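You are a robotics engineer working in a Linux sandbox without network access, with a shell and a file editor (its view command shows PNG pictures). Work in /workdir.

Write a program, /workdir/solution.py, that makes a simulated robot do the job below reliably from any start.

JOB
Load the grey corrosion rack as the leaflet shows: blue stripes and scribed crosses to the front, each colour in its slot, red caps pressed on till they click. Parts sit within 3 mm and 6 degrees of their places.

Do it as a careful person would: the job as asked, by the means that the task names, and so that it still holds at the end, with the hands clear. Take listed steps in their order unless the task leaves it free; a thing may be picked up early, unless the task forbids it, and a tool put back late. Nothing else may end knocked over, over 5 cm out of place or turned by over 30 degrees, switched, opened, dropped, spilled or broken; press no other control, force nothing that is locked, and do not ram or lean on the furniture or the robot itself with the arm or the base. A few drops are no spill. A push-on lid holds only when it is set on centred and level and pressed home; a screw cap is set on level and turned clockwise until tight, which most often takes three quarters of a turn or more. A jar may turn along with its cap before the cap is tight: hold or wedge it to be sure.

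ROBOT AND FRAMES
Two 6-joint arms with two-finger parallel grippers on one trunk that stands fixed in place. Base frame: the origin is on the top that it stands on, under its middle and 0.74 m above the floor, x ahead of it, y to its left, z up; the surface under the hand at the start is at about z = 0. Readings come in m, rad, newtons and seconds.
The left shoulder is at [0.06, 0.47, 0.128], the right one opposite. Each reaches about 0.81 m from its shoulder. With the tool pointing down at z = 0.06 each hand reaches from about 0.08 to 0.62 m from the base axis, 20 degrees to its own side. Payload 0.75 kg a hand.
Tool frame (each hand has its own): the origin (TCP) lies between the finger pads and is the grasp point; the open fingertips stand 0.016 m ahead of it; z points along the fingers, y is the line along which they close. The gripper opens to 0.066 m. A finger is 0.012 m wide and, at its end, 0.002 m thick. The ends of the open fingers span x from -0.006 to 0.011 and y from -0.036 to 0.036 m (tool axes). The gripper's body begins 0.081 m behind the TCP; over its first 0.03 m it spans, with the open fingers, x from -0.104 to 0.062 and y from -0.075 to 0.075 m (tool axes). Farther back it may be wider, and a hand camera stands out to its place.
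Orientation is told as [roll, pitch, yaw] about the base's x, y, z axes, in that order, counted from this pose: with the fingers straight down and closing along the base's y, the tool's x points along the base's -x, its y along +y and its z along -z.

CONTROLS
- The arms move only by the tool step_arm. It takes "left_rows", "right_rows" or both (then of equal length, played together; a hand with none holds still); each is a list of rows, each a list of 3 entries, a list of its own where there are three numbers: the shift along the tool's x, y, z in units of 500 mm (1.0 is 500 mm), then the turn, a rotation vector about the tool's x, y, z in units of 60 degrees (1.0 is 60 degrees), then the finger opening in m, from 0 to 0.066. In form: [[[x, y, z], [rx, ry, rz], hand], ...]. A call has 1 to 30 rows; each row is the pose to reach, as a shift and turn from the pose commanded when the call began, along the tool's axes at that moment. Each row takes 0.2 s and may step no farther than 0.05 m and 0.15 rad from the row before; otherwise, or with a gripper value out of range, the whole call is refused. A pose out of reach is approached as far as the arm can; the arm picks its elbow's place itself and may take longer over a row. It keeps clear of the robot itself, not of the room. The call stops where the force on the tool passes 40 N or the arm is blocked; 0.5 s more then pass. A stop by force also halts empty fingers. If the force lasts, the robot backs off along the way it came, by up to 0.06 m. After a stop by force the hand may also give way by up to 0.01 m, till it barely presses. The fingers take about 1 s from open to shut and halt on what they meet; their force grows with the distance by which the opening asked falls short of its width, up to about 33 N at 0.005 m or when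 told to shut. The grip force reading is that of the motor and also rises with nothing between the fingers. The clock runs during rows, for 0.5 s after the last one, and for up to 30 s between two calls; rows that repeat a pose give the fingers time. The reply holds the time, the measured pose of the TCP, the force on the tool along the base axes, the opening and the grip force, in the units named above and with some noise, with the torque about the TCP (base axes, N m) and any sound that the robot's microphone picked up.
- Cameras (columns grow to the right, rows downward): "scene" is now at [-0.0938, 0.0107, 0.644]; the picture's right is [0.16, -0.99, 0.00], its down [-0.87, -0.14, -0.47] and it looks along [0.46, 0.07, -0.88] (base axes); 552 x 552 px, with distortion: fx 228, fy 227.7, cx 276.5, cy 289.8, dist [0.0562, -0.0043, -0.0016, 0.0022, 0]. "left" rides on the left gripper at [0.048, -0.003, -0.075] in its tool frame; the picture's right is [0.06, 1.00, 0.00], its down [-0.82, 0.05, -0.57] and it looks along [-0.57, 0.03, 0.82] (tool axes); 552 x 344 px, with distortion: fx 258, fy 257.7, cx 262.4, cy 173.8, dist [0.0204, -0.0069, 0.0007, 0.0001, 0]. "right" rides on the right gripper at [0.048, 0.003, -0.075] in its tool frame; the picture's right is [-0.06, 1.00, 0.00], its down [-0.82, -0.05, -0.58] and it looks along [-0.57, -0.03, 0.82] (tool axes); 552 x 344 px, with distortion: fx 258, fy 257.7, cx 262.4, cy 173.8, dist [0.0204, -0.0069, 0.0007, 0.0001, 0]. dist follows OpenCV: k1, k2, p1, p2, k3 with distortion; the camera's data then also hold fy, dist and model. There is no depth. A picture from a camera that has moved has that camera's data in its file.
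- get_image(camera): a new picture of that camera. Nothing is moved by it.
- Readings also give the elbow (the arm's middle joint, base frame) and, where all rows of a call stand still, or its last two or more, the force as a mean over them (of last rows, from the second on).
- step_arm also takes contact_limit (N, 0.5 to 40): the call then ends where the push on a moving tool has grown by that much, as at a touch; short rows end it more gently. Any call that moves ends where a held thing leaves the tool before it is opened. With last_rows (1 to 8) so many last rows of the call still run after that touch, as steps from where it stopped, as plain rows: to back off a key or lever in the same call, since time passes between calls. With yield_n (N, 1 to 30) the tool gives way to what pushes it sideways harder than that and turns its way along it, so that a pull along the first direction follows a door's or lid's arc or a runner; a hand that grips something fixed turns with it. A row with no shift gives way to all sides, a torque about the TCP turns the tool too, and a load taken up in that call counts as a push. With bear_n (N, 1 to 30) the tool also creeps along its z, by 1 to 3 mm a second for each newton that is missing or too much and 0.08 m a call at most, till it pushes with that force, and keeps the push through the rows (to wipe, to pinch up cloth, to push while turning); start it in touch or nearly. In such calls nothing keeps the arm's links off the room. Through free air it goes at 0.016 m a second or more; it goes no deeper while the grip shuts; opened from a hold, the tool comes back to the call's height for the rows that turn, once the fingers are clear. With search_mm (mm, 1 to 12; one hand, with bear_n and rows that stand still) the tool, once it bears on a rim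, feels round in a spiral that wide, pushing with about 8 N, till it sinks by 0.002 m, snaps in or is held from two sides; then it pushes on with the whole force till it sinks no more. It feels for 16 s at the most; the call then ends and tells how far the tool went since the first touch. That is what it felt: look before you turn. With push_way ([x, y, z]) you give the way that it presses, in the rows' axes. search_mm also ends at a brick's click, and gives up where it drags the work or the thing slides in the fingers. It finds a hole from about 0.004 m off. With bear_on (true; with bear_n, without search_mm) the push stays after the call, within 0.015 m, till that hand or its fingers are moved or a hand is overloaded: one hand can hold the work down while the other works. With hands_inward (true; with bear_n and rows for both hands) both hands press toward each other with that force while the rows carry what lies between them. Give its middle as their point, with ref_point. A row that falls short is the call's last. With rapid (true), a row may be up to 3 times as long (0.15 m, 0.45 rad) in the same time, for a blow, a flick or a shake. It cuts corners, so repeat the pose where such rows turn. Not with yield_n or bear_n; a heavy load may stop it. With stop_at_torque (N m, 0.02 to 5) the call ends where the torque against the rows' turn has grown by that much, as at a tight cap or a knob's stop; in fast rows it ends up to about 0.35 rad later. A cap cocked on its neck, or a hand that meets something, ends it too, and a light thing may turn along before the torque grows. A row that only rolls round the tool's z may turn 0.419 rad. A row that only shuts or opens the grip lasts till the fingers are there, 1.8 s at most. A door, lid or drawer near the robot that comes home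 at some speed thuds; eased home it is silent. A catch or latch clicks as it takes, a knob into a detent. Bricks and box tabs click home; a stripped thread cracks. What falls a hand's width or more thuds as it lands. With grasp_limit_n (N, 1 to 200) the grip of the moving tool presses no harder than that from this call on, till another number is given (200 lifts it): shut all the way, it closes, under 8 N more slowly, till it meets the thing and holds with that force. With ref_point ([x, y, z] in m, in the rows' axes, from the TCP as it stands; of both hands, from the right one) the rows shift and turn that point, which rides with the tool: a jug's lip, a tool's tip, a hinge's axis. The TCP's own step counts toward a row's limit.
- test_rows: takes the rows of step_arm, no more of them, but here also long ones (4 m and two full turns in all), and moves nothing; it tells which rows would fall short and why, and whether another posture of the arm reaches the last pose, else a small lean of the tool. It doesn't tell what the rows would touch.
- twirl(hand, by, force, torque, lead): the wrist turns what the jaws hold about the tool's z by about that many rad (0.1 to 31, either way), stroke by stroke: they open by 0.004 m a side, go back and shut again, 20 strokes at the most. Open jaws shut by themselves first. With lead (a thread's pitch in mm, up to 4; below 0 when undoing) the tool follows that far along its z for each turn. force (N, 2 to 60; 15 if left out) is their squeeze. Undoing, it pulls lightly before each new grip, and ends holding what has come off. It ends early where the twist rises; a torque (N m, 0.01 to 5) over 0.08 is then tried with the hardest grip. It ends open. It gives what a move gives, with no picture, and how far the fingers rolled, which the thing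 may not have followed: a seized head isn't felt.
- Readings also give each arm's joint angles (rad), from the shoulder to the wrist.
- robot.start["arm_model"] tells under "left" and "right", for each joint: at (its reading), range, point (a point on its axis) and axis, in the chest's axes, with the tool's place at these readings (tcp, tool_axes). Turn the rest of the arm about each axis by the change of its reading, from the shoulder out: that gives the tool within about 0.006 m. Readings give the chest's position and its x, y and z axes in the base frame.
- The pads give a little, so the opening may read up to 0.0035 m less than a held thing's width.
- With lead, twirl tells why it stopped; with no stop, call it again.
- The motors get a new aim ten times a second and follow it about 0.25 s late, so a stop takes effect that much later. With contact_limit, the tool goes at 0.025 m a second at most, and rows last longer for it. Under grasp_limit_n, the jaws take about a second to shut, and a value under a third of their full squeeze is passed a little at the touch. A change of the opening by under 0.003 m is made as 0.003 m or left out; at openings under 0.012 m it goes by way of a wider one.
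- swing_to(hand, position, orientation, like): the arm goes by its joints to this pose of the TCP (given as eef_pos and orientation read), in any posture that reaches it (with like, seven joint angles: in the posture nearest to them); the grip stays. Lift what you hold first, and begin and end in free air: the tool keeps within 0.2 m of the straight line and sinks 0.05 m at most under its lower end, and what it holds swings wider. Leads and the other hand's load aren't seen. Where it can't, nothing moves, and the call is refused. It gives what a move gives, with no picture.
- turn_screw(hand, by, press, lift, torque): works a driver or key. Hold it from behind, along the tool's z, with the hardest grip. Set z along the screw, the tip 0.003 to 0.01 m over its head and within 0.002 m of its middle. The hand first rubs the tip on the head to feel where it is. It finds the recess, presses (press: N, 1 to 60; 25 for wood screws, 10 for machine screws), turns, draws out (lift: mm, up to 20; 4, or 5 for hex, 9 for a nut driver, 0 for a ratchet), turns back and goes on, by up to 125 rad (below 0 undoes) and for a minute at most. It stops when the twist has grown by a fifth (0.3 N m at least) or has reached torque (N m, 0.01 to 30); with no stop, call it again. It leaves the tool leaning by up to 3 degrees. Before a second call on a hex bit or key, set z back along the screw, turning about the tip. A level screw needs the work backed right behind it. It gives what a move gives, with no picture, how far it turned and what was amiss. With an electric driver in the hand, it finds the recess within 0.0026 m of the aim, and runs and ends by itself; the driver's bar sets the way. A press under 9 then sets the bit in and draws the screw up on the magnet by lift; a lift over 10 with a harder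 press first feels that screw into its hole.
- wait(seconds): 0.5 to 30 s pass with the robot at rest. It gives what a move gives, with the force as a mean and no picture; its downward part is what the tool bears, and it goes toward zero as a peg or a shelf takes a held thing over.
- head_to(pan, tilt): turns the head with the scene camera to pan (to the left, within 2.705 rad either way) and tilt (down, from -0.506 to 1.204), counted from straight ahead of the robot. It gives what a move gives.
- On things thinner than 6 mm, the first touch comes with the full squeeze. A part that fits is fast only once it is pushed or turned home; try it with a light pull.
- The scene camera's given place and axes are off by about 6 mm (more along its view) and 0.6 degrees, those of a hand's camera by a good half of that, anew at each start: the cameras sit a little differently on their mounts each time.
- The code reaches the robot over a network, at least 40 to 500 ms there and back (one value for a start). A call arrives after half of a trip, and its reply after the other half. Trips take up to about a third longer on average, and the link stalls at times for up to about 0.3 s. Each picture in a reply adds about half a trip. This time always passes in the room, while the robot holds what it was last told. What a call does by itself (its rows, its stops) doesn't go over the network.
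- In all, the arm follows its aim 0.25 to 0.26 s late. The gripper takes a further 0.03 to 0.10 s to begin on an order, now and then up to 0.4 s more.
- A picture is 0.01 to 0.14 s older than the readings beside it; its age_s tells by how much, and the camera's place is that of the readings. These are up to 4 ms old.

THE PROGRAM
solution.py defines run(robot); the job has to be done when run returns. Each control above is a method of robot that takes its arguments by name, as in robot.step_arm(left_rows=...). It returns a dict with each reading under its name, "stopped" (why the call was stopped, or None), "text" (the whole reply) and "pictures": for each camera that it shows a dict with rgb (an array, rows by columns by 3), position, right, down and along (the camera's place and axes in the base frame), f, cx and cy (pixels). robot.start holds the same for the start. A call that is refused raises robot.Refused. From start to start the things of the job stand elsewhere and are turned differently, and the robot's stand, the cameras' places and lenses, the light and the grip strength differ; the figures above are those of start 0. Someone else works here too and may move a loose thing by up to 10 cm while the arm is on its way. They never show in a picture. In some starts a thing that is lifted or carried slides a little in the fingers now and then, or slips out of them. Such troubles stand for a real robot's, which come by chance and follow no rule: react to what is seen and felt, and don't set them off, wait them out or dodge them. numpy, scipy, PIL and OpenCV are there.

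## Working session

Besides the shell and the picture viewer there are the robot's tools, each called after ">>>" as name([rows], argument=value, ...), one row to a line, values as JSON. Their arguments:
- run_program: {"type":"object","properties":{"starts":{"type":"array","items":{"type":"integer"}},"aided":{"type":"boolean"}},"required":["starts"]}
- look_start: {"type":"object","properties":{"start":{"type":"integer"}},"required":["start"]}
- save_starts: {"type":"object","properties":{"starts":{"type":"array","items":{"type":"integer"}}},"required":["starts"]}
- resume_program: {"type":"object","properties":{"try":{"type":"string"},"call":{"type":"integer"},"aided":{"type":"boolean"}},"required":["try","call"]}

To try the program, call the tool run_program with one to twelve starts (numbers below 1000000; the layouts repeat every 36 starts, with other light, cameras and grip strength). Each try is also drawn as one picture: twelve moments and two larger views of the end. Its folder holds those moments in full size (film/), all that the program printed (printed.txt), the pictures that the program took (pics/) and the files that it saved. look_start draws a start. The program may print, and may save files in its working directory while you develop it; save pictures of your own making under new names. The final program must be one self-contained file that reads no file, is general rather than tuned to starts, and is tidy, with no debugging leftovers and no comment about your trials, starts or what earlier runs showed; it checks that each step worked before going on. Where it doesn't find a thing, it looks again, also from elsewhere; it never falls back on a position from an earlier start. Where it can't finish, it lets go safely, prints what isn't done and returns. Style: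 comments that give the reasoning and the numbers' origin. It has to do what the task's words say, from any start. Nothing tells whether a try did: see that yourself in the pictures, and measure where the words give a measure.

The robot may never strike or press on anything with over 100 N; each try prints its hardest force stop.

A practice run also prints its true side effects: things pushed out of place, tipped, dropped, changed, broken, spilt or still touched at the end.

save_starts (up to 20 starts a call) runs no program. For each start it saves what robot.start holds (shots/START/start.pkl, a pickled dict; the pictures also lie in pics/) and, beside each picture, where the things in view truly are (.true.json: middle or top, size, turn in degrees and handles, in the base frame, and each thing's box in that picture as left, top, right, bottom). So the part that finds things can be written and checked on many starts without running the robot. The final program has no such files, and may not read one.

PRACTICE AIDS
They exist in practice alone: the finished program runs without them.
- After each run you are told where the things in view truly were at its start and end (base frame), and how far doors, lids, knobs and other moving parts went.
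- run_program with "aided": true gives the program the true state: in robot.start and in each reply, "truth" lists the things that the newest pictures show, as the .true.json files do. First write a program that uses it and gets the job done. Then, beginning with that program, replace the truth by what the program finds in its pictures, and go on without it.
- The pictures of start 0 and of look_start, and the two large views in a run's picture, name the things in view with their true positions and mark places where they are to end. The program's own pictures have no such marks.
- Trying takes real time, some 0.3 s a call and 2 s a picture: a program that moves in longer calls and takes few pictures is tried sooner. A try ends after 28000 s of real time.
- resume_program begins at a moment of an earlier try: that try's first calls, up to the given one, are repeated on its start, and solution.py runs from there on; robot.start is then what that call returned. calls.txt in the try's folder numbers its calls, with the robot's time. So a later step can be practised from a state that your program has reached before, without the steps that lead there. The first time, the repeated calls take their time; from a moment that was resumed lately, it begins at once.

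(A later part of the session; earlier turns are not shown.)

>>> run_program(starts=[1014,1015,1016,1017,1018,1019])

```text
start 1014: the program ran to its end; ended at 1016 s after 647 calls; force stops 1, the hardest at 40 N; side effects: none; picture: runs/051_start1014/film.png
truly, at the start (base frame, m): slotted bar middle [0.423, 0.413, 0.011], turned 90.0 degrees; slotted bar middle [0.506, 0.349, 0.011], turned -94.0 degrees; scribed panel middle [0.262, 0.411, 0.051], turned -64.0 degrees; scribed panel middle [0.204, 0.383, 0.051], turned -64.0 degrees; scribed panel middle [0.314, 0.303, 0.051], turned -64.0 degrees; scribed panel middle [0.256, 0.275, 0.051], turned -64.0 degrees; scribed panel middle [0.34, 0.249, 0.051], turned -64.0 degrees; scribed panel middle [0.283, 0.221, 0.051], turned -64.0 degrees; scribed panel middle [0.288, 0.357, 0.051], turned -64.0 degrees; scribed panel middle [0.23, 0.329, 0.051], turned -64.0 degrees; rod sample middle [0.28, -0.34, 0.057], turned -90.0 degrees; measuring tube middle [0.44, -0.267, 0.06], turned -90.0 degrees; fog funnel middle [0.348, -0.498, 0.036], turned 52.0 degrees; rod sample middle [0.28, -0.39, 0.057], turned -90.0 degrees; measuring tube middle [0.44, -0.363, 0.06], turned -90.0 degrees; fog funnel middle [0.152, -0.235, 0.036], turned -15.0 degrees
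truly, at the end (base frame, m): slotted bar middle [0.354, -0.005, 0.034], turned -90.0 degrees; slotted bar middle [0.288, -0.005, 0.034], turned -90.0 degrees; scribed panel middle [0.298, 0.085, 0.064], turned -90.0 degrees; scribed panel middle [0.298, 0.025, 0.064], turned -90.0 degrees; scribed panel middle [0.297, -0.036, 0.064], turned -90.0 degrees; scribed panel middle [0.297, -0.096, 0.064], turned -90.0 degrees; scribed panel middle [0.364, 0.084, 0.064], turned -90.0 degrees; scribed panel middle [0.364, 0.024, 0.064], turned -90.0 degrees; scribed panel middle [0.364, -0.036, 0.064], turned -90.0 degrees; scribed panel middle [0.364, -0.095, 0.064], turned -90.0 degrees; rod sample middle [0.43, -0.04, 0.07], turned -77.0 degrees; measuring tube middle [0.43, 0.107, 0.073], turned 1.0 degrees; fog funnel middle [0.43, -0.117, 0.12], turned 94.0 degrees; rod sample middle [0.43, 0.03, 0.07], turned -104.0 degrees; measuring tube middle [0.43, -0.117, 0.073], turned -59.0 degrees; fog funnel middle [0.43, 0.107, 0.121], turned 15.0 degrees
Trying again, as the right arm was stopped: stopped in row 3 (right hand): the force on the tool passed its limit at 40 N (the readings are from after the stop); the commanded pose is now the measured one.
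The rack is loaded.

start 1015: the program ran to its end; ended at 2883 s after 1682 calls; force stops 1, the hardest at 43 N; side effects: none; picture: runs/051_start1015/film.png
truly, at the start (base frame, m): slotted bar middle [0.424, 0.267, 0.011], turned -85.0 degrees; slotted bar middle [0.687, 0.153, 0.011], turned 116.0 degrees; scribed panel middle [0.24, 0.333, 0.051], turned -61.0 degrees; scribed panel middle [0.184, 0.302, 0.051], turned -61.0 degrees; scribed panel middle [0.298, 0.228, 0.051], turned -61.0 degrees; scribed panel middle [0.242, 0.197, 0.051], turned -61.0 degrees; scribed panel middle [0.327, 0.176, 0.051], turned -61.0 degrees; scribed panel middle [0.271, 0.145, 0.051], turned -61.0 degrees; scribed panel middle [0.269, 0.281, 0.051], turned -61.0 degrees; scribed panel middle [0.213, 0.25, 0.051], turned -61.0 degrees; rod sample middle [0.314, -0.457, 0.057], turned -87.0 degrees; measuring tube middle [0.471, -0.377, 0.06], turned -87.0 degrees; fog funnel middle [0.124, -0.271, 0.036], turned 104.0 degrees; rod sample middle [0.317, -0.507, 0.057], turned -87.0 degrees; measuring tube middle [0.475, -0.473, 0.06], turned -87.0 degrees; fog funnel middle [0.407, -0.391, 0.046], turned -54.0 degrees
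truly, at the end (base frame, m): slotted bar middle [0.354, -0.104, 0.034], turned -90.0 degrees; slotted bar middle [0.288, -0.105, 0.034], turned -90.0 degrees; scribed panel middle [0.297, -0.016, 0.064], turned -90.0 degrees; scribed panel middle [0.363, -0.194, 0.064], turned -90.0 degrees; scribed panel middle [0.298, -0.135, 0.064], turned -90.0 degrees; scribed panel middle [0.298, -0.195, 0.064], turned -90.0 degrees; scribed panel middle [0.363, -0.014, 0.064], turned -90.0 degrees; scribed panel middle [0.363, -0.074, 0.064], turned -90.0 degrees; scribed panel middle [0.363, -0.135, 0.064], turned -90.0 degrees; scribed panel middle [0.297, -0.076, 0.064], turned -90.0 degrees; rod sample middle [0.43, -0.14, 0.07], turned -34.0 degrees; measuring tube middle [0.43, -0.216, 0.073], turned -74.0 degrees; fog funnel middle [0.43, -0.216, 0.121], turned 57.0 degrees; rod sample middle [0.43, -0.07, 0.07], turned 15.0 degrees; measuring tube middle [0.43, 0.007, 0.073], turned -51.0 degrees; fog funnel middle [0.43, 0.007, 0.121], turned -43.0 degrees
Trying again, as the cap lies otherwise than it seemed.
Trying again, as the cap does not go into its seat.
Trying again, as the cap does not go into its seat.
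Trying again, as the cap does not go into its seat.
Trying again, as the cap does not go into its seat.
Trying again, as the cap does not go into its seat.
Trying again, as the cap has slid in the fingers.
Trying again, as the rod is not home in its seat.
Trying again, as no hand can bring a rod to its seat.
Trying again, as no hand can bring a rod to its seat.
Trying again, as the rod lies otherwise than it seemed.
Trying again, as the rod has slid in the fingers.
Trying again, as the bar does not go into its seat.
Trying again, as the right arm was stopped: stopped in row 3 (right hand): the force on the tool passed its limit at 43 N (the readings are from after the stop); the commanded pose is now the measured one.
The rack is loaded.

start 1016: the program ran to its end; ended at 1204 s after 674 calls; force stops 0; side effects: none; picture: runs/051_start1016/film.png
truly, at the start (base frame, m): slotted bar middle [0.411, 0.428, 0.011], turned -93.0 degrees; slotted bar middle [0.517, 0.342, 0.011], turned -94.0 degrees; scribed panel middle [0.341, 0.482, 0.051], turned -88.0 degrees; scribed panel middle [0.277, 0.48, 0.051], turned -88.0 degrees; scribed panel middle [0.346, 0.362, 0.051], turned -88.0 degrees; scribed panel middle [0.282, 0.36, 0.051], turned -88.0 degrees; scribed panel middle [0.348, 0.302, 0.051], turned -88.0 degrees; scribed panel middle [0.284, 0.3, 0.051], turned -88.0 degrees; scribed panel middle [0.343, 0.422, 0.051], turned -88.0 degrees; scribed panel middle [0.279, 0.42, 0.051], turned -88.0 degrees; rod sample middle [0.307, -0.27, 0.057], turned -92.0 degrees; measuring tube middle [0.47, -0.203, 0.06], turned -92.0 degrees; fog funnel middle [0.157, -0.317, 0.036], turned -169.0 degrees; rod sample middle [0.305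, -0.32, 0.057], turned -92.0 degrees; measuring tube middle [0.466, -0.299, 0.06], turned -92.0 degrees; fog funnel middle [0.371, -0.343, 0.046], turned 0.0 degrees
truly, at the end (base frame, m): slotted bar middle [0.288, 0.094, 0.034], turned -90.0 degrees; slotted bar middle [0.354, 0.095, 0.034], turned -90.0 degrees; scribed panel middle [0.297, 0.184, 0.064], turned -90.0 degrees; scribed panel middle [0.363, 0.005, 0.064], turned -90.0 degrees; scribed panel middle [0.363, 0.185, 0.064], turned -90.0 degrees; scribed panel middle [0.297, 0.004, 0.064], turned -90.0 degrees; scribed panel middle [0.297, 0.065, 0.064], turned -90.0 degrees; scribed panel middle [0.363, 0.125, 0.064], turned -90.0 degrees; scribed panel middle [0.363, 0.065, 0.064], turned -90.0 degrees; scribed panel middle [0.297, 0.124, 0.064], turned -90.0 degrees; rod sample middle [0.43, 0.13, 0.07], turned 15.0 degrees; measuring tube middle [0.43, -0.017, 0.073], turned -75.0 degrees; fog funnel middle [0.43, 0.207, 0.12], turned -31.0 degrees; rod sample middle [0.43, 0.06, 0.07], turned -44.0 degrees; measuring tube middle [0.43, 0.207, 0.073], turned -61.0 degrees; fog funnel middle [0.43, -0.017, 0.121], turned 31.0 degrees
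Trying again, as the funnel is not where it was.
The rack is loaded.

start 1017: the program ran to its end; ended at 1273 s after 729 calls; force stops 0; side effects: none; picture: runs/051_start1017/film.png
truly, at the start (base frame, m): slotted bar middle [0.183, 0.256, 0.011], turned 70.0 degrees; slotted bar middle [0.467, 0.271, 0.011], turned 85.0 degrees; scribed panel middle [0.399, 0.352, 0.051], turned -98.0 degrees; scribed panel middle [0.335, 0.361, 0.051], turned -98.0 degrees; scribed panel middle [0.382, 0.233, 0.051], turned -98.0 degrees; scribed panel middle [0.319, 0.242, 0.051], turned -98.0 degrees; scribed panel middle [0.374, 0.174, 0.051], turned -98.0 degrees; scribed panel middle [0.311, 0.182, 0.051], turned -98.0 degrees; scribed panel middle [0.391, 0.293, 0.051], turned -98.0 degrees; scribed panel middle [0.327, 0.301, 0.051], turned -98.0 degrees; rod sample middle [0.242, -0.515, 0.057], turned -65.0 degrees; measuring tube middle [0.356, -0.381, 0.06], turned -65.0 degrees; fog funnel middle [0.159, -0.093, 0.036], turned -74.0 degrees; rod sample middle [0.263, -0.56, 0.057], turned -65.0 degrees; measuring tube middle [0.397, -0.468, 0.06], turned -65.0 degrees; fog funnel middle [0.537, -0.323, 0.036], turned 82.0 degrees
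truly, at the end (base frame, m): slotted bar middle [0.354, -0.105, 0.034], turned -90.0 degrees; slotted bar middle [0.288, -0.105, 0.034], turned -90.0 degrees; scribed panel middle [0.363, -0.136, 0.064], turned -90.0 degrees; scribed panel middle [0.363, -0.195, 0.064], turned -90.0 degrees; scribed panel middle [0.363, -0.015, 0.064], turned -90.0 degrees; scribed panel middle [0.297, -0.195, 0.064], turned -90.0 degrees; scribed panel middle [0.297, -0.135, 0.064], turned -90.0 degrees; scribed panel middle [0.363, -0.076, 0.064], turned -90.0 degrees; scribed panel middle [0.297, -0.014, 0.064], turned -90.0 degrees; scribed panel middle [0.297, -0.074, 0.064], turned -90.0 degrees; rod sample middle [0.43, -0.14, 0.07], turned 0.0 degrees; measuring tube middle [0.43, -0.217, 0.073], turned -45.0 degrees; fog funnel middle [0.43, -0.217, 0.121], turned -119.0 degrees; rod sample middle [0.43, -0.07, 0.07], turned 32.0 degrees; measuring tube middle [0.43, 0.007, 0.073], turned 1.0 degrees; fog funnel middle [0.43, 0.007, 0.12], turned 114.0 degrees
Trying again, as the yellow panel lies otherwise than it seemed.
Trying again, as the yellow panel has slid in the fingers.
The rack is loaded.

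start 1018: the program ran to its end; ended at 1145 s after 679 calls; force stops 0; side effects: none; picture: runs/051_start1018/film.png
truly, at the start (base frame, m): slotted bar middle [0.416, 0.419, 0.011], turned -91.0 degrees; slotted bar middle [0.488, 0.468, 0.011], turned -98.0 degrees; scribed panel middle [0.325, 0.507, 0.051], turned -113.0 degrees; scribed panel middle [0.266, 0.532, 0.051], turned -113.0 degrees; scribed panel middle [0.278, 0.397, 0.051], turned -113.0 degrees; scribed panel middle [0.219, 0.422, 0.051], turned -113.0 degrees; scribed panel middle [0.254, 0.342, 0.051], turned -113.0 degrees; scribed panel middle [0.195, 0.367, 0.051], turned -113.0 degrees; scribed panel middle [0.301, 0.452, 0.051], turned -113.0 degrees; scribed panel middle [0.242, 0.477, 0.051], turned -113.0 degrees; rod sample middle [0.288, -0.231, 0.057], turned -88.0 degrees; measuring tube middle [0.444, -0.151, 0.06], turned -88.0 degrees; fog funnel middle [0.125, -0.283, 0.036], turned 87.0 degrees; rod sample middle [0.29, -0.281, 0.057], turned -88.0 degrees; measuring tube middle [0.449, -0.247, 0.06], turned -88.0 degrees; fog funnel middle [0.554, -0.236, 0.036], turned 58.0 degrees
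truly, at the end (base frame, m): slotted bar middle [0.354, 0.095, 0.034], turned -90.0 degrees; slotted bar middle [0.288, 0.094, 0.034], turned -90.0 degrees; scribed panel middle [0.297, 0.184, 0.064], turned -90.0 degrees; scribed panel middle [0.364, 0.004, 0.064], turned -90.0 degrees; scribed panel middle [0.297, 0.065, 0.064], turned -90.0 degrees; scribed panel middle [0.297, 0.004, 0.064], turned -90.0 degrees; scribed panel middle [0.363, 0.184, 0.064], turned -90.0 degrees; scribed panel middle [0.363, 0.124, 0.064], turned -90.0 degrees; scribed panel middle [0.363, 0.064, 0.064], turned -90.0 degrees; scribed panel middle [0.297, 0.124, 0.064], turned -90.0 degrees; rod sample middle [0.43, 0.06, 0.07], turned -61.0 degrees; measuring tube middle [0.43, 0.207, 0.073], turned 180.0 degrees; fog funnel middle [0.43, 0.207, 0.121], turned 100.0 degrees; rod sample middle [0.43, 0.13, 0.07], turned -150.0 degrees; measuring tube middle [0.43, -0.017, 0.073], turned -75.0 degrees; fog funnel middle [0.43, -0.017, 0.12], turned 75.0 degrees
Trying again, as the funnel is not where it was.
Trying again, as the funnel is not where it was.
Trying again, as the funnel is not where it was.
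The rack is loaded.

start 1019: the program ran to its end; ended at 1693 s after 1010 calls; force stops 0; side effects: none; picture: runs/051_start1019/film.png
truly, at the start (base frame, m): slotted bar middle [0.372, 0.256, 0.011], turned -88.0 degrees; slotted bar middle [0.485, 0.232, 0.011], turned -98.0 degrees; scribed panel middle [0.241, 0.28, 0.051], turned -110.0 degrees; scribed panel middle [0.181, 0.302, 0.051], turned -110.0 degrees; scribed panel middle [0.2, 0.167, 0.051], turned -110.0 degrees; scribed panel middle [0.14, 0.189, 0.051], turned -110.0 degrees; scribed panel middle [0.18, 0.11, 0.051], turned -110.0 degrees; scribed panel middle [0.12, 0.132, 0.051], turned -110.0 degrees; scribed panel middle [0.221, 0.223, 0.051], turned -110.0 degrees; scribed panel middle [0.161, 0.245, 0.051], turned -110.0 degrees; rod sample middle [0.26, -0.435, 0.057], turned -89.0 degrees; measuring tube middle [0.418, -0.358, 0.06], turned -89.0 degrees; fog funnel middle [0.448, -0.568, 0.036], turned -96.0 degrees; rod sample middle [0.261, -0.485, 0.057], turned -89.0 degrees; measuring tube middle [0.42, -0.454, 0.06], turned -89.0 degrees; fog funnel middle [0.633, -0.296, 0.036], turned 114.0 degrees
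truly, at the end (base frame, m): slotted bar middle [0.288, -0.105, 0.034], turned -90.0 degrees; slotted bar middle [0.354, -0.105, 0.034], turned -90.0 degrees; scribed panel middle [0.363, -0.136, 0.064], turned -90.0 degrees; scribed panel middle [0.363, -0.195, 0.064], turned -90.0 degrees; scribed panel middle [0.298, -0.136, 0.064], turned -90.0 degrees; scribed panel middle [0.298, -0.196, 0.064], turned -90.0 degrees; scribed panel middle [0.363, -0.016, 0.064], turned -90.0 degrees; scribed panel middle [0.363, -0.076, 0.064], turned -90.0 degrees; scribed panel middle [0.298, -0.015, 0.064], turned -90.0 degrees; scribed panel middle [0.298, -0.076, 0.064], turned -90.0 degrees; rod sample middle [0.43, -0.14, 0.07], turned -57.0 degrees; measuring tube middle [0.43, 0.007, 0.073], turned -45.0 degrees; fog funnel middle [0.43, 0.007, 0.12], turned -41.0 degrees; rod sample middle [0.43, -0.07, 0.07], turned -45.0 degrees; measuring tube middle [0.43, -0.217, 0.073], turned -59.0 degrees; fog funnel middle [0.429, -0.217, 0.12], turned -86.0 degrees
Trying again, as the cap has slid in the fingers.
Trying again, as the fingers closed to 51 mm on the funnel.
Trying again, as the right arm cannot reach that far.
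Trying again, as the fingers met something on their way to the bar.
Trying again, as the bar does not go into its seat.
Trying again, as the bar has slid in the fingers.
Trying again, as the bar has slid in the fingers.
Trying again, as the yellow panel lies otherwise than it seemed.
Trying again, as the yellow panel has slid in the fingers.
The rack is loaded.
```

```bash
cd /workdir && md5sum solution.py && cat ends.py && python ends.py 051 && ls runs/051_start1015 runs/051_start1015/film
```

```text
c62137af038a75a45f5ee70de78dcbc0  solution.py
"""ends.py RUNPREFIX : last pictures of both hands (the review) for each try"""
import sys,glob,cv2,numpy as np
ims=[]
for d in sorted(glob.glob(f'runs/{sys.argv[1]}_start*')):
    f=sorted(glob.glob(d+'/pics/*_left.png'),key=lambda x:int(x.split('/')[-1].split('_')[0]))[-1]
    im=cv2.imread(f)[::-1,::-1][20:300,96:456].copy(); cv2.putText(im,d.split('start')[1],(4,20),0,.7,(0,255,255),2); ims.append(im)
ims+=[ims[0]*0]*(-len(ims)%4); cv2.imwrite('v/a.png',np.vstack([np.hstack(ims[k:k+4]) for k in range(0,len(ims),4)]))
runs/051_start1015:
calls.txt
film
film.png
pics
printed.txt
solution.py

runs/051_start1015/film:
00_0s.png
01_71s.png
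02_153s.png
03_296s.png
04_561s.png
05_768s.png
06_1048s.png
07_1436s.png
08_1868s.png
09_2182s.png
10_2547s.png
11_2883s.png
```

View /workdir/v/a.png

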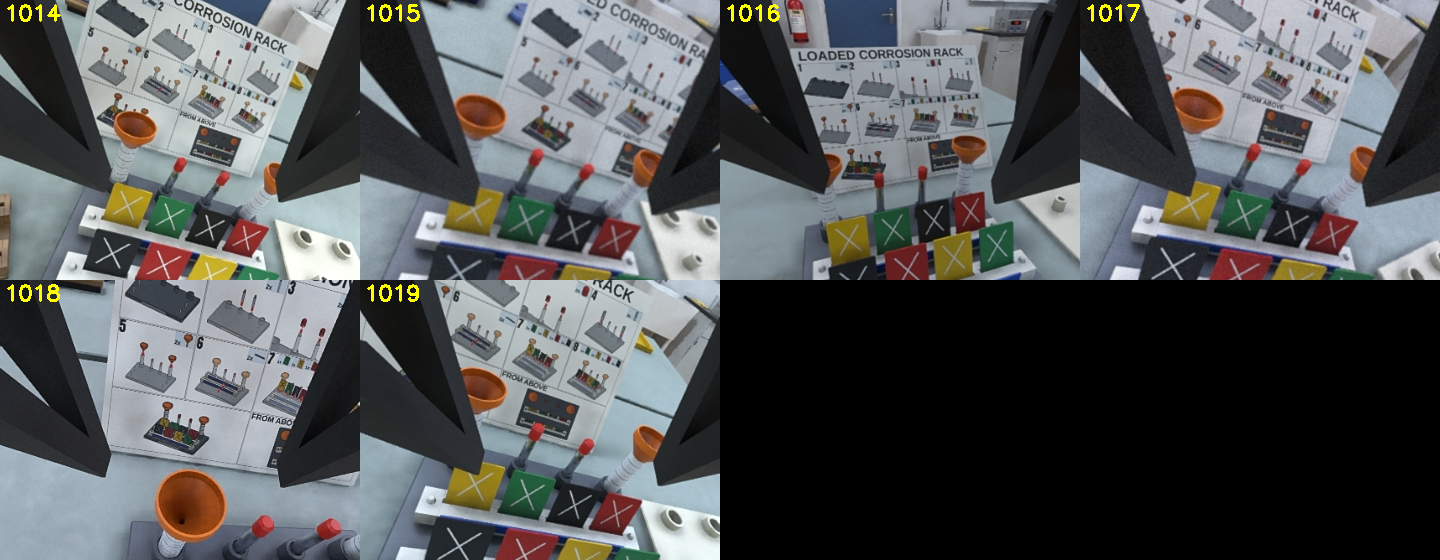

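View /workdir/runs/051_start1015/film.png

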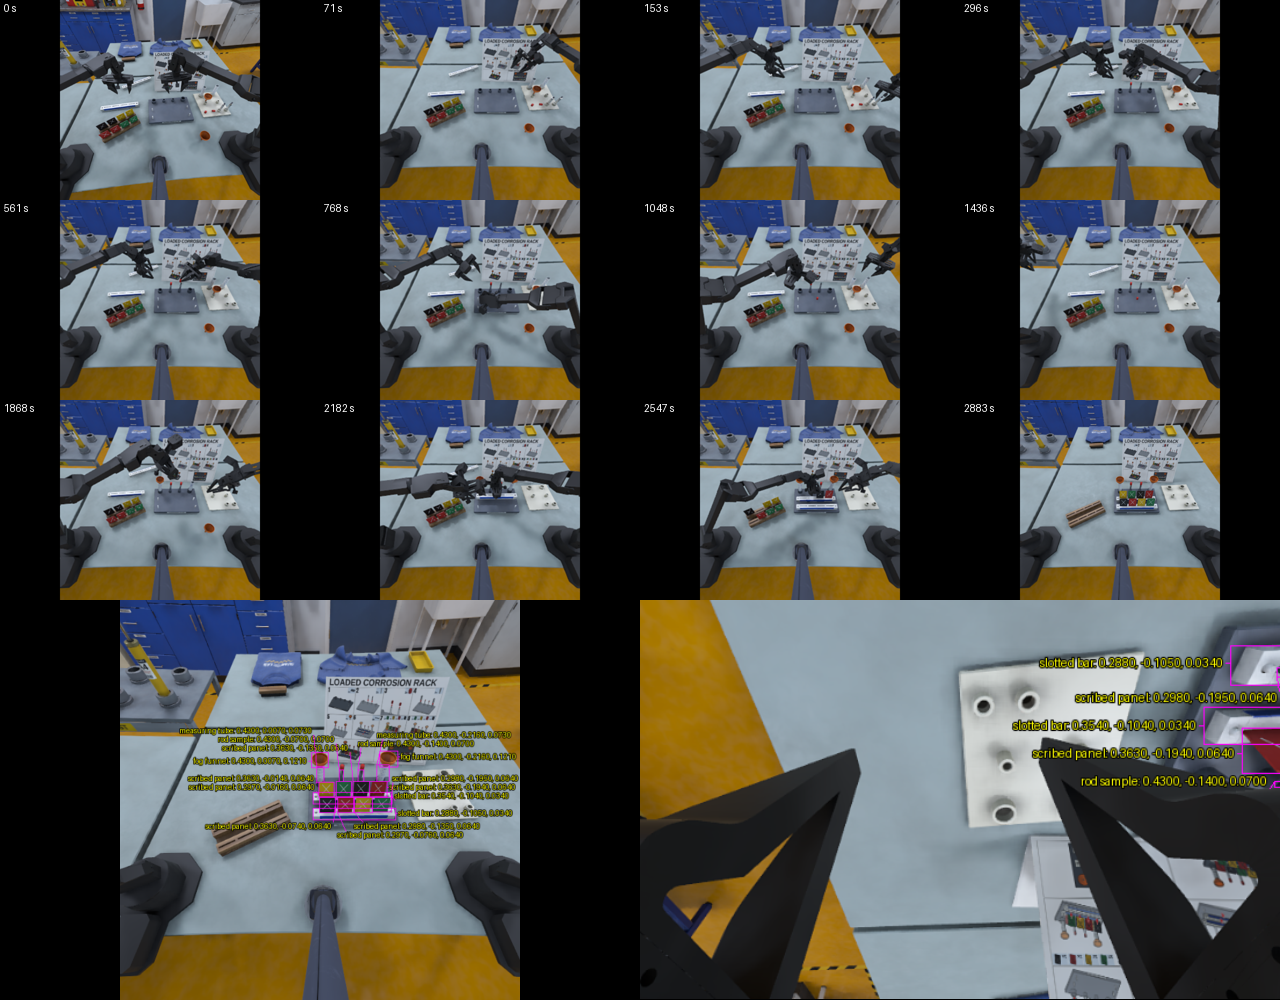

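```bash
cd /workdir && for r in 050_start1008 050_start1009 050_start1010 050_start1011 050_start1012 050_start1013 051_start1014 051_start1015 051_start1016 051_start1017 051_start1018 051_start1019; do echo "== $r"; grep -i -c click runs/$r/calls.txt; grep -i -E "click|thud|crack|sound" runs/$r/calls.txt | cut -c1-220 | head; done; head -5 runs/051_start1015/calls.txt; cat pm.py; cat endfilm.py
```

```text
== 050_start1008
0
== 050_start1009
0
== 050_start1010
0
== 050_start1011
0
== 050_start1012
0
== 050_start1013
0
== 051_start1014
0
== 051_start1015
0
== 051_start1016
0
== 051_start1017
0
== 051_start1018
0
== 051_start1019
0
1 0.8 s swing_to
2 1.6 s swing_to
3 5.3 s step_arm
4 9.4 s step_arm
5 10.6 s head_to
import sys,cv2,numpy as np
ims=[]
for a in sys.argv[2:]:
    s,n=a.split(':'); f=f'runs/{sys.argv[1]}_start{s}/pics/{int(n[:-1]):03d}_{dict(L="left",R="right",S="scene")[n[-1]]}.png'
    im=cv2.imread(f)
    im=im[100:444] if n[-1]=='S' else im[::-1,::-1]
    im=cv2.resize(im,(386,240),interpolation=cv2.INTER_AREA); cv2.putText(im,a,(4,20),0,.6,(0,255,255),2); ims.append(im)
ims+=[ims[0]*0]*(-len(ims)%4); cv2.imwrite('v/a.png',np.vstack([np.hstack(ims[k:k+4]) for k in range(0,len(ims),4)]))
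import sys,glob,cv2,numpy as np
ims=[]
for d in sorted(glob.glob(f'runs/{sys.argv[1]}_start*')):
    im=cv2.imread(d+'/film.png'); print(im.shape); h,w=im.shape[:2]
    f=sorted(glob.glob(d+'/film/*.png'))[-1]; im=cv2.imread(f); print(im.shape)
    im=cv2.resize(im,(520,int(im.shape[0]*520/im.shape[1])),interpolation=cv2.INTER_AREA); cv2.putText(im,d.split('start')[1],(4,40),0,.7,(0,255,255),2); ims.append(im)
ims+=[ims[0]*0]*(-len(ims)%3); cv2.imwrite('v/a.png',np.vstack([np.hstack(ims[k:k+3]) for k in range(0,len(ims),3)]))
```

```bash
cd /workdir && grep -n -i -E "stopped|force" runs/051_start1014/calls.txt | cut -c1-250 | head -20; echo; grep -n -i -E "stopped|force" runs/051_start1015/calls.txt | cut -c1-250 | head -20; wc -l runs/051_start101[45]/calls.txt; grep -n "^def \|^class \|^    def " solution.py | wc -l; grep -n -i "click" solution.py
```

```text
  647 runs/051_start1014/calls.txt
 1682 runs/051_start1015/calls.txt
 2329 total
265
219:        self.held, self.grasp, self.load, self.clicked = None, None, 0.0, False
239:        self.clicked |= any(word in str(reply.get("heard")) for word in ("snap", "click"))
662:        self.clicked = False
724:    """The cap slides 12 mm down the rod's tip freely; the last millimetre is the click."""
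2629:        arm.clicked = False
2633:        released, thing.clicked = inv(thing.T) @ released, arm.clicked
2687:        """Push on the cap with the shut fingertips till it clicks. The hand slants along its own
2707:        touch, spot, arm.clicked = arm.q, apply(arm.T, tip), False
2716:                cap.clicked = arm.clicked       # the click counts even if the push ends in a stop
2717:            if cap.clicked:
2724:        cap.clicked = arm.clicked
2725:        if not cap.clicked:
2726:            raise Trouble("the cap did not click")
2769:                and (thing.clicked or thing.kind is not CAP))
```

```bash
cd /workdir && sed -n 2380,3026p solution.py
```

```text
        view = self.view(arm)
        self.update(view)
        if not self.look_again(view, thing):
            self.lose(thing)
            raise Trouble(f"the {thing} is not where it was")
        if exceeds(difference(planned, tool()), 6, 15):
            raise Trouble(f"the {thing} lies otherwise than it seemed")
        arm.line(tool() @ at(z=-0.03), step=0.02, rest=False)
        # A panel that lies flat is only 2 mm high, so the fingertips have to feel for the top.
        if not arm.settle(shifted(tool(), UP * 4 * MM * grasp.grip.flat), [(0, 0, 0.008)], 1.0 * MM, 1.8 * MM):
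            arm.line(arm.T @ back)
            self.lose(thing)
            raise Trouble(f"the fingers met something on their way to the {thing}")
        if grasp.grip.flat:
            arm.pinch(grasp.grip.force)
        else:
            arm.fingers(0.0, grasp_limit_n=grasp.grip.force)
        if not arm.grips(grasp.grip.width * MM):
            found = arm.gap
            arm.fingers(grasp.opening)
            arm.line(arm.T @ back)
            self.lose(thing)
            raise Trouble(f"the fingers closed to {found / MM:.0f} mm on the {thing}")
        # The pads centre the thing between them and turn it flat against them.
        local = inv(arm.T) @ thing.T @ station.place.local
        off = difference(STANDING, local @ inv(grasp.local)) * (1, 0, 1, 0, 1, 0)
        thing.put(arm.T @ nudged(STANDING, off) @ grasp.local, arm)
        arm.held, arm.grasp, arm.load = thing, grasp, MASS.get(thing.kind, 0.0)
        arm.tied, arm.stops = STANDING, 0

    def pick(self, plan):
        arm, thing, depth = plan.arm, plan.thing, plan.pick.place.depth
        self.take_hold(plan)
        arm.line(shifted(arm.T, way_out(thing.T, depth) * (depth + SLIDE[thing.kind])), step=0.008, rest=False)

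    def look_again(self, view, thing):
        """Measure a thing just before it is taken."""
        if thing.kind is PANEL and thing.seat:
            # The panel is seen edge on from here, so what holds it tells more.
            held = self.confirm([view], self.stand if thing.carrier is self.stand else self.rack, 12 * MM)
            return self.in_seat([view], thing) > FOUND - 0.2 * bool(held)
        if thing.kind is CAP and not thing.seat:
            recognise(view, thing, self.things, view.project(thing.middle)[0], 10 * MM)
        if not self.confirm([view], thing, 10 * MM):
            return False
        fit([view], [thing], self.things, at(*thing.middle), spread((3, 3, 0.7), (0.3, 0.3, 5)), (2, 1.5))
        return True

    def show(self, arm):
        """A panel that lay on its cross may have been taken by the wrong end, which its back does
        not tell. So its front is held up to the other hand's camera."""
        thing, other, side = arm.held, self.other(arm), SIDE[arm.hand]
        self.park(other)
        room, centred = self.room(arm), at(*-thing.shape.middle) @ inv(thing.local)
        found = [q for yaw, spin in product((40, 70, 100), range(0, 360, 45)) for q in arm.solutions(
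            at(0.36, 0.1 * side, 0.25, side * yaw * DEG) @ pose(rot_x(spin * DEG)) @ centred) if room.free(arm, q)]
        self.travel(arm, min(found, key=strain, default=arm.q))
        self.face(other, apply(thing.T, thing.shape.corners), (0.22, 0.28), 25, [heading(thing.T[:3, 0])])
        views, held = self.views([other]), thing.T
        if self.confirm(views, thing, 15 * MM):
            seen = thing.T
            orient(views, thing, self.things)
            thing.T = held @ inv(seen) @ thing.T
        if not np.allclose(thing.T, held):
            raise Trouble(f"the {thing} was taken by the wrong end")

    def in_seat(self, views, thing):
        """Measure how a seated thing stands, within the play that its seat leaves it."""
        shift, turn = {BAR: (0.4, 0.15), PANEL: (1.0, (0.7, 2, 0.7))}.get(thing.kind, (0.4, (1, 1, 0.01)))
        pivot = thing.T @ at(z=thing.seat.home.depth / 2)
        return fit(views, [thing], self.things, pivot, spread(shift, turn))[0]

    # ---- putting -----------------------------------------------------------------------------

    def tie(self, views, base):
        """Correct the cameras on this thing, or on what carries it; returns the first one's change."""
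        own = views[0].T
        while base and base.carrier:
            base = base.carrier
        if base:
            if not (self.confirm(views, base, 0) or self.confirm(views, base, 0.03)):
                self.lose(base)
                raise Trouble(f"the {base} is not where it was")
            for view in views:
                self.align(view, base, spread(0.7, 0.15))
        return views[0].T @ inv(own)

    def stereo(self, arm, seat):
        """Pictures from the working hand and the watching one."""
        views = self.views([arm, self.other(arm)])
        return views, self.tie(views, seat.carrier)

    def measure_held(self, arm, seat, way=(), caution=0.07):
        """Find the seat and the held thing anew. The thing may have slid or swung between the pads,
        or been pushed back by one of these steps, but that has to fit better by `caution`.
        Returns whether it has."""
        views, correction = self.stereo(arm, seat)
        carrier = seat.carrier
        if carrier and carrier.kind in (ROD, TUBE) and self.in_seat(views, carrier) < FOUND - 0.2:
            if max(showing(view, carrier, self.things) for view in views) == 1:
                self.verify(carrier, views)
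        thing, frame = arm.held, correction @ arm.T
        expected, pads = frame @ inv(arm.tied) @ thing.local, frame @ at(PAD_MIDDLE_X, 0, 8 * MM)
        # The hand's own camera sees much of the thing in front of the fingers.
        views[0].free = np.ones_like(views[0].free)
        views[0].limbs += [Thing(FINGERS[side], frame @ at(y=side * (arm.gap / 2 + 1.5 * MM))) for side in FINGERS]

        def weigh(T):
            thing.T, far = T, exceeds(difference(expected, T), 6, 8)
            share = fit(views, [thing], self.things, frame, spread((3, 0.6, 3), (0.7, 4, 0.7)),
                        expected=T if far else expected)[0]
            moved = exceeds(difference(expected, thing.T), 4, 5)
            return share - caution * moved - 0.3 * (not clasped(thing, frame, arm.gap)), moved, thing.T

        down, results = frame[2, 1] * frame[:3, 1] - UP, [(FOUND - 0.1, False, expected), weigh(expected)]
        steps = [*np.outer(np.arange(0, SLIDE[thing.kind], 15 * MM), down), *way]
        for swings in ([0], [-25, 25], [-50, 50, -75, 75]):
            for swing, step in product(swings, steps):
                thing.T = pads @ pose(rot_y(swing * DEG)) @ inv(pads) @ shifted(expected, step)
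                results += map(weigh, sweep(views, thing, self.things, pads))
            score, moved, thing.T = max(results, key=lambda result: result[0])
            if score > FOUND:
                break

        arm.tied = inv(arm.T) @ frame
        return moved

    def slot_entry(self, arm, T):
        """A slot is only 2 mm longer than a panel. So the panel is canted and dips one corner in,
        well inside the slot's end, then slides till that corner bears on the end; levelled from
        there, the other corner cannot miss. T: the panel's pose with its foot in the slot's mouth.
        Returns the tool's poses on this way, if there is room for them."""
        room, local, ways = Room(self.obstacles()), arm.held.local, []
        for end in (1, -1):
            corner = at(y=end * 25 * MM)
            poses = [T @ at(0, -end * inward * MM, height * MM) @ corner @ pose(rot_x(-end * 6 * DEG))
                     @ inv(corner) @ inv(local) for inward, height in ((3, 5.5), (3, -3), (-2.5, -5.5))]
            found = [q for tool in poses[1:] for q in arm.solutions(tool, 0.05) if np.abs(q - arm.q).max() < 0.7]
            if len(found) == 2 and strain(found[1]) < np.inf:
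                spare = min(room.spare(arm, q, arm.gap, 5 * MM) for q in found)
                ways += [(strain(found[1]) - spare / (2 * MM), poses)] * bool(spare > 0)
        return min(ways, key=lambda way: way[0], default=(0, []))[1]

    def insert(self, arm, seat, place):
        """Lower the held thing into the seat. Whether it went in shows in how far it sank."""
        thing, depth = arm.held, place.depth

        def goal(height, aside=(0, 0, 0)):
            T = seat.pose(place.local)
            return shifted(T, way_out(T, depth) * height + aside) @ inv(thing.local)

        def height():
            T = seat.pose(place.local)
            return max((apply(arm.T, feet(thing)) - T[:3, 3]) @ way_out(T, depth))

        planned, on_pegs = goal(0), thing.kind is BAR and depth
        tolerance = {FUNNEL: 1.2, CAP: 0.5}.get(thing.kind, 0.7) * MM if depth else 2 * MM
        # Aiming 9 mm into the mouth presses with about 10 N if the thing sits on the rim instead.
        probe = max(depth - 9 * MM, -2 * MM)
        entered = depth - 3.8 * MM if depth else 3 * MM
        back = way_out(seat.pose(place.local), depth)
        pushed = [back * step for step in np.arange(depth, 10 * MM, -18 * MM)]
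        asides = [(0, 0), (0, 0), (0, 1), (0, -1), (1, 0), (-1, 0)]
        for attempt, aside in enumerate(np.c_[asides, np.zeros(len(asides))] * 1.3 * MM):
            self.measure_held(arm, seat, caution=0.02 if attempt % 2 else 0.07)
            if exceeds(difference(planned, goal(0)), 8, 7):
                raise Trouble(f"the {thing} has slid in the fingers")
            middle, gap = feet(thing).mean(0), arm.gap
            entry = thing.kind is PANEL and depth and self.slot_entry(arm, goal(depth, aside) @ thing.local)
            above, *dips = entry or [goal(depth + 5.5 * MM, aside)]
            if arm.settle(above, feet(thing), tolerance, 2.5 * MM):
                for T in dips + [goal(probe, aside)]:
                    arm.line(T, 3 * MM, middle)
            if on_pegs:
                # One end may have gone down alone while the bar swung between the pads.
                self.measure_held(arm, seat)
            if height() < entered and abs(arm.gap - gap) < 1.5 * MM:
                if probe > 0:
                    arm.line(goal(0, aside), 5 * MM, middle)
                # A thing that binds when it is well in slides home as it is let go. One that sat
                # on the rim may have been pushed up between the pads instead of going in.
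                if on_pegs or height() < max(3 * MM, 0.25 * depth, depth - 14 * MM) and (
                        not self.measure_held(arm, seat, pushed)
                        or not exceeds(difference(seat.pose(place.local), thing.T), 3.5, 10)):
                    return
            if on_pegs:
                self.unpeg(arm, goal(depth + 10 * MM))
            else:
                arm.line(shifted(arm.T, back * (depth + 10 * MM - min(height(), depth))), 5 * MM)
        raise Trouble(f"the {thing} does not go into its seat")

    def unpeg(self, arm, level):
        """Lift a bar off its pegs and level it meanwhile. A tilted bar binds on its peg and would
        lift the rack, so one that does not follow is to be let go. With a free bar the hand trails
        by up to 9 mm too, but the force reads under 7 N."""
        for T in (nudged(arm.T, difference(arm.T, level) / 2), level):
            arm.line(T, 4 * MM)
            if arm.T[2, 3] < T[2, 3] - 6.5 * MM and arm.reply[f"{arm.hand}_ft_force"][2] < -9:
                arm.stops = CAUGHT
                raise Trouble("the bar binds on a peg")

    def let_go(self, arm, seat, place):
        thing = arm.held
        arm.relax()
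        arm.fingers(arm.grasp.opening)
        arm.held, arm.load = None, 0.0
        if place.depth:
            thing.put(seat.pose(place.local if seat in self.sources else None), seat.carrier, seat)
        else:
            thing.put(seat.pose(place.local), seat.carrier)
        thing.doubt = 0.5 * MM if place.depth else 3 * MM
        if overturned(thing):
            # It stands on an edge. Drawn back level, the upper finger tips it over the right way.
            self.drop(thing)
            arm.line(shifted(arm.T, -20 * MM * unit(arm.T[:3, 2] * (1, 1, 0))), 5 * MM, rest=False)
        arm.line(arm.T @ at(z=-APPROACH), rest=False)

    def watch(self, arm, points, busy, ways):
        """The other hand looks on from the side, which the working hand's camera cannot do."""
        other = self.other(arm)
        other.watching = self.face(other, points, (0.25, 0.31), 35, ways, busy, stay=1.5)
        if not other.watching:
            self.park(other)

    def carry_out(self, plan):
        arm, thing, seat, place = plan.arm, plan.thing, plan.seat, plan.put.place
        T = seat.pose(place.local)
        # To be seen: the seat's mouth, and the lower half of the part as it hovers above that.
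        mouth = shifted(T, way_out(T, place.depth) * place.depth)
        width, above = thing.shape.corners[:, 1].max(), SLIDE[thing.kind]
        heights = 0.008, above, above + thing.shape.middle[2]
        sights = apply(mouth, list(product((-0.01, 0.01), (-width, width), heights)))
        busy = [q for station in (plan.pick, plan.put) if station for q in ladder(arm, station.q)[::-3]]
        across = heading(arm.true_pose(plan.put.q)[:3, 1])
        ways = [heading(T[:3, 0])] if plan.grasp.grip is GRIPS[PANEL][0] else [across, across + np.pi]
        face_down = bool(plan.pick) and thing.kind is PANEL and thing.T[2, 0] > 0.7
        if not face_down:
            self.watch(arm, sights, busy + [plan.put.q], ways)
        if plan.pick:
            self.pick(plan)
        if face_down:
            self.show(arm)
        if place.depth:
            thing.haunts[seat] = place.local if seat in self.sources else seat.home.local
        T = seat.pose(place.local)
        hover = shifted(T, way_out(T, place.depth) * (place.depth + above)) @ inv(thing.local)
        self.travel(arm, arm.solve(hover, plan.put.q))
        if not self.other(arm).watching:
            self.watch(arm, sights, [plan.put.q], ways)
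        arm.clicked = False
        self.insert(arm, seat, place)
        released = thing.T
        self.let_go(arm, seat, place)
        released, thing.clicked = inv(thing.T) @ released, arm.clicked
        if place.depth:
            self.verify(thing, self.stereo(arm, seat)[0], released)

    def straighten(self, plan):
        """Set a leaning funnel upright where it is. Lifted, it could take its tube along."""
        arm, thing, seat = plan.arm, plan.thing, plan.seat
        self.take_hold(plan)
        place = min(turns(thing.kind, seat.pose(STANDING), plan.put.place),
                    key=lambda place: np.linalg.norm(difference(thing.T, seat.pose(place.local))))
        arm.line(seat.pose(place.local) @ inv(thing.local), 3 * MM)
        self.let_go(arm, seat, place)
        self.verify(thing, self.stereo(arm, seat)[0])

    def sits(self, views, thing, guesses):
        """Measure a thing in its seat, starting from each of these poses relative to its home.
< truncated lines 270-370 >
...------------------

# The leaflet's steps 7 and 8, from the left as the robot sees it.
ROWS = {"rear": ("yellow", "green", "black", "red"), "front": ("black", "red", "yellow", "green")}
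ATTEMPTS = 20           # moves and recoveries for one seat before it is given up


class Job(Fitter):
    """Decides what is to be done next, and recovers from mishaps."""

    def __init__(self, robot):
        super().__init__(robot)
        self.seats, self.attempts = {}, Counter()

    def carries(self, thing):
        return any(other.carrier is thing for other in self.things)

    def done(self, seat):
        thing = self.occupant(seat)
        return (bool(thing) and thing.colour == seat.colour and not thing.askew
                and (thing.clicked or thing.kind is not CAP))

    def steps(self):
        """The leaflet's steps with their seats, as far as these are there yet. A step begins at the
        seat farthest from the parts, so that the nearer ones can serve as relays."""
        def kept(carrier, name, make):
            return self.seats.setdefault((carrier, name), make)

        def far_first(seats, supply):
            return sorted(seats, key=lambda seat: -np.linalg.norm(seat.pose()[:2, 3] - supply.middle[:2]))

        def on(seats, make):
            return [kept(thing, "top", make(thing)) for thing in map(self.occupant, seats) if thing]

        rack = self.rack
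        rods = far_first(kept(rack, "rods", [socket(ROD, rack, xy, RACK_TOP, 48.7) for xy in ROD_SEATS]), self.tray)
        tubes = far_first(kept(rack, "tubes", [socket(TUBE, rack, xy, RACK_TOP, 50.8) for xy in TUBE_SEATS]), self.tray)
        bars = kept(rack, "bars", [socket(BAR, rack, (x, 0), RACK_TOP, 51.8) for x in (REAR_BAR_X, FRONT_BAR_X)])
        steps = {"rods": rods, "caps": on(rods, cap_seat), "tubes": tubes,
                 "funnels": on(tubes, funnel_seat), "bars": bars}
        for (row, colours), bar in zip(ROWS.items(), map(self.occupant, bars)):
            slots = kept(bar, row, [slot(bar, *place) for place in zip(SLOT_Y, colours)]) if bar else []
            steps[f"panels of the {row} row"] = far_first(slots, self.stand)
        return steps

    def all_seats(self):
        return [seat for step in self.steps().values() for seat in step]

    # ---- deciding ----------------------------------------------------------------------------

    def spots(self, thing):
        """Free places on the rack and the table where the thing can rest, the nearest first."""
        kind, room = thing.kind, Room([t for t in self.obstacles() if t is not thing], -1.0)
        # A rod stands too unsteadily, and a panel is hard to take up again once it lies flat.
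        rests = [] if kind is PANEL and thing.seat else kind.rests[kind is ROD:]
        found, clear = [], 0.014
        if overturned(thing):
            # Stood on an edge, a bar falls onto its base or top if it leans by under 54 degrees,
            # and else onto a side. The hand clears the table at up to 57 degrees.
            rolls = (123, -123) if thing.T[2, 2] < -0.7 else [-40 * np.sign(thing.T[2, 0])]
            rests, clear = [rolled(roll) for roll in rolls], 0.03
        for x, y in product(np.arange(0.16, 0.55, 0.04), np.arange(-0.4, 0.41, 0.04)):
            carrier, level = support(self.things, np.array([x, y, 0]))
            for rest, yaw in product(rests, range(0, 360, 45)):
                if yaw == 0 or not kind.turned or rest[2, 2] < 0.9:
                    T = at(x, y, level, yaw * DEG) @ at(*-apply(rest, kind.shape.middle)[:2]) @ rest
                    if room.gap(apply(T, kind.skin) + UP * 0.02 * bool(carrier), clear + MM) > clear and (
                            not carrier or support(self.things, T[:3, 3] + (T[:3, 3] - (x, y, 0)))[0] is carrier):
                        to_rack, to_thing = (np.hypot(*(t.middle[:2] - (x, y))) for t in (self.rack, thing))
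                        seat = Seat(kind, carrier, inv(carrier.T) @ T if carrier else T, 0)
                        found.append((to_rack + 0.3 * to_thing + 0.1 * (rest[2, 2] < 0.9), seat))
        # Mixing the order a little gives a wide choice of places and turns among the first ones.
        costs = [cost for cost, _ in found] + np.random.default_rng(len(thing.failures)).uniform(0, 0.25, len(found))
        return [found[k][1] for k in np.argsort(costs)[:200]]

    def relays(self, thing, later=(), loose=True):
        """Places where the thing can wait for another grasp or the other hand."""
        yield from (seat for seat in (*later, *self.sources) if seat.kind is thing.kind and not self.occupant(seat))
        yield from self.spots(thing) if loose else []

    def choose(self, seat, earlier, later):
        """The next move towards filling the seat."""
        free = [t for t in self.all(seat.kind) if t.seat not in earlier and not self.carries(t)]
        if seat.kind in (CAP, FUNNEL):
            # Pulled off again, a cap or a funnel takes its rod or tube along.
            free, later = [t for t in free if t.seat not in later], []
        free = [t for t in free if t.colour in (seat.colour, "panel")]
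        free = [t for t in free if t.seat is seat] or [t for t in free if not t.astray] or free
        for thing in [self.rack] + [self.stand] * (seat.kind in (BAR, PANEL)) + free:
            if thing.doubt > 2 * MM and not isinstance(thing.carrier, Arm) and not self.inspect(thing):
                self.lose(thing)
                raise Trouble(f"the {thing} is not where it was")
        free = [t for t in free if t.colour == seat.colour]
        held = [arm.held for arm in self.arms if arm.held]
        options = [Moves(self.arms, thing, self.obstacles()) for thing in held or free if thing in free]
        best, limit = None, HARDEST
        for moves in options:
            undoing = DETOUR * (moves.thing.seat in later and self.done(moves.thing.seat))
            plan = moves.plan(seat, limit - undoing)
            if plan:
                best, limit = plan, plan.cost + undoing
        limit = limit if best else 2 * HARDEST
        for moves in options if limit > EASY else ():
            patience = 30       # how many more places are tried once one has been found to work
            for relay in self.relays(moves.thing, later, limit > AWKWARD) if moves.can_take() else ():
                first = moves.plan(relay, limit - DETOUR)
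                second = first and moves.plan(seat, limit - DETOUR - first.cost, relay)
                if second:
                    best, limit = first, first.cost + second.cost + DETOUR
                patience -= bool(best)
                if limit < EASY + DETOUR and best.seat is not seat or not patience:
                    break
        if held:
            return best or self.plan_aside(held[0], later)
        return best or self.plan_clearing(free)

    def plan_aside(self, thing, later=(), away_from=None):
        """A move that gets the thing out of the hand, or out of the way of another; or None."""
        moves, relays = Moves(self.arms, thing, self.obstacles()), list(self.relays(thing, later))
        if away_from:
            relays = [relay for relay in relays if relay.carrier is not self.rack
                      and np.linalg.norm(relay.pose()[:2, 3] - away_from.middle[:2]) > 0.11]
        plans = (moves.plan(relay, limit) for limit in (EASY, AWKWARD, HARDEST) for relay in relays)
        return next(filter(None, plans), None) if moves.can_take() else None

    def plan_clearing(self, things):
        """A move that takes away a part which keeps the hands from one of these things; or None."""
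        loose = [t for t in self.things if t.kind in GRIPS and (not t.seat or t.seat in self.sources)]
        for thing in things:
            for other in sorted(loose, key=lambda t: np.linalg.norm(t.middle - thing.middle)):
                if other is not thing and np.linalg.norm(other.middle - thing.middle) < other.shape.radius + 0.12:
                    rest = [t for t in self.obstacles() if t is not other]
                    plan = Moves(self.arms, thing, rest).can_take() and self.plan_aside(other, away_from=thing)
                    if plan:
                        return plan
        return None

    # ---- doing -------------------------------------------------------------------------------

    def advance(self, seat, earlier, later):
        thing = self.occupant(seat)
        if thing and thing.kind is CAP and not thing.askew:
            return self.press(thing)
        if thing and thing.colour != seat.colour and not any(arm.held for arm in self.arms):
            plan = self.plan_aside(thing)
        else:
            plan = self.choose(seat, earlier, later)
        if not plan:
            full = [arm for arm in self.arms if arm.held]
            return self.set_down(full[0]) if full else self.loosen(seat)
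        leaning = thing is plan.thing and plan.seat is seat and thing.kind is FUNNEL and thing.T[2, 2] > 0.9
        try:
            self.straighten(plan) if leaning else self.carry_out(plan)
        except Trouble:
            plan.thing.failures.append((plan.arm, plan.grasp.local, plan.seat))
            raise

    def loosen(self, seat):
        """No hand can bring any part to this seat, so right a loose one or push it to a better place."""
        loose = [t for t in self.all(seat.kind) if t.colour == seat.colour and not t.seat and not t.astray]
        for thing in loose:
            plan = overturned(thing) and self.plan_aside(thing)
            if plan:
                return self.carry_out(plan)
            # Short shoves come first, and those in a direction that has not been tried yet.
            repeats = lambda step: sum(angle(step, earlier) < 0.3 for earlier in thing.shoved)
            options = [(cost + 30 * np.linalg.norm(step) + 2 * repeats(step), arm, q, step)
                       for cost, arm, q, step in shoves(self.arms, thing, self.obstacles())]
            if options:
                return self.shove(thing, *min(options, key=lambda option: option[0])[1:])
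        # It may have been made out wrongly.
        for thing in self.all(seat.kind):
            if thing.colour == seat.colour and (thing in loose or thing.askew):
                self.drop(thing)
        raise Trouble(f"no hand can bring a {seat.kind.name} to its seat")

    def recover(self):
        """After a mishap: take stock of the hands, and find whatever has gone astray."""
        stopped = self.anchor_arms()
        for arm in self.arms:
            if arm.held:
                arm.fingers(arm.grasp.opening if arm.stops >= CAUGHT else 0.0)
                if arm.stops >= CAUGHT or arm.gap < arm.grasp.grip.width * MM / 4:
                    self.drop(arm.held)
                    arm.held, arm.load = None, 0.0
        if self.lost or stopped:
            self.relocate()

    def review(self):
        """Look over the rack from both sides, in case something was knocked after it went in."""
        corners = apply(self.rack.T, np.array(list(product((-0.08, 0.08), (-0.12, 0.12), [0.09]))))
        self.park()
        for arm in self.arms:
            self.face(arm, corners, (0.3, 0.36), 45, [yaw_of(self.rack.T) - 0.5 * SIDE[arm.hand]])
        views = self.views(self.arms)
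        self.tie(views, self.rack)
        # A part that carries others is hidden by them, but is in its place if they are.
        for thing in map(self.occupant, filter(self.done, self.all_seats())):
            if not self.carries(thing):
                self.verify(thing, views)

    def load(self):
        """Work at the first seat that is not done yet, till none is left and a last look agrees."""
        mishap = False
        while True:
            seats = self.all_seats()
            pending = [seat for seat in seats if not self.done(seat) and self.attempts[seat] < ATTEMPTS]
            seat = pending[0] if pending else None
            self.attempts[seat] += 1
            if self.attempts[seat] > ATTEMPTS:
                raise Trouble("the last look over the rack did not succeed")
            try:
                if mishap or self.lost:
                    self.recover()
                    mishap = False
                elif seat:
                    k = seats.index(seat)
                    self.advance(seat, seats[:k], [s for s in seats[k + 1:] if s.kind is seat.kind])
                else:
                    return self.review()
            except Trouble as trouble:
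                print(f"Trying again, as {trouble}.")
                mishap = True

    def begin(self):
        """Survey the bench; if that fails, once more with the head held otherwise."""
        for tilt in (1.0, 1.1, 0.9):
            try:
                return self.survey(tilt)
            except Trouble as trouble:
                print(f"Looking again, as {trouble}.")
        raise Trouble("the bench could not be surveyed")

    def set_down(self, arm):
        """Lower the held thing onto the nearest free spot of the table: just as it hangs, or else
        with the fingers straight down."""
        thing, room, here = arm.held, self.room(arm), arm.T[:3, 3]
        steps = sorted(product(np.arange(-0.3, 0.31, 0.05), repeat=2), key=np.linalg.norm)
        for tool, (x, y) in product((arm.T, tool_pose(here, heading(here - shoulder(arm.hand)))), steps):
            lowest = min(apply(tool @ thing.local, thing.shape.corners)[:, 2].min(), here[2] - 0.02)
            T = shifted(tool, (x, y, 1 * MM - lowest))
            for q in arm.solutions(shifted(T, UP * (SLIDE[thing.kind] + 5 * MM))):
                if on_table(T[:3, 3]) and room.free(arm, q) and route(arm, q, room):
                    self.travel(arm, q)
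                    arm.line(T, 5 * MM)
                    return self.let_go(arm, Seat(thing.kind, None, thing.T, 0), Place(thing.T, 0.0))
        raise Trouble(f"there is no free spot for the {thing}")

    def leave(self):
        """Put down whatever is still held, and take the hands away."""
        for arm in self.arms:
            for attempt in range(3):
                try:
                    self.anchor_arms()
                    if arm.held:
                        plan = attempt == 0 and self.plan_aside(arm.held)
                        self.carry_out(plan) if plan else self.set_down(arm)
                    self.park(arm)
                    break
                except Trouble as trouble:
                    print(f"While leaving, {trouble}.")

    def report(self):
        if not self.things or not self.sources:
            return print("Not done: the whole job.")
        undone = [name for name, seats in self.steps().items() if len(seats) < 2 or not all(map(self.done, seats))]
        print("Not done: " + ", ".join(undone) + "." if undone else "The rack is loaded.")


def run(robot):
    job = Job(robot)
    try:
        job.begin()
        job.load()
    except Trouble as trouble:
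        print(f"Giving up, as {trouble}.")
    job.leave()
    job.report()
```

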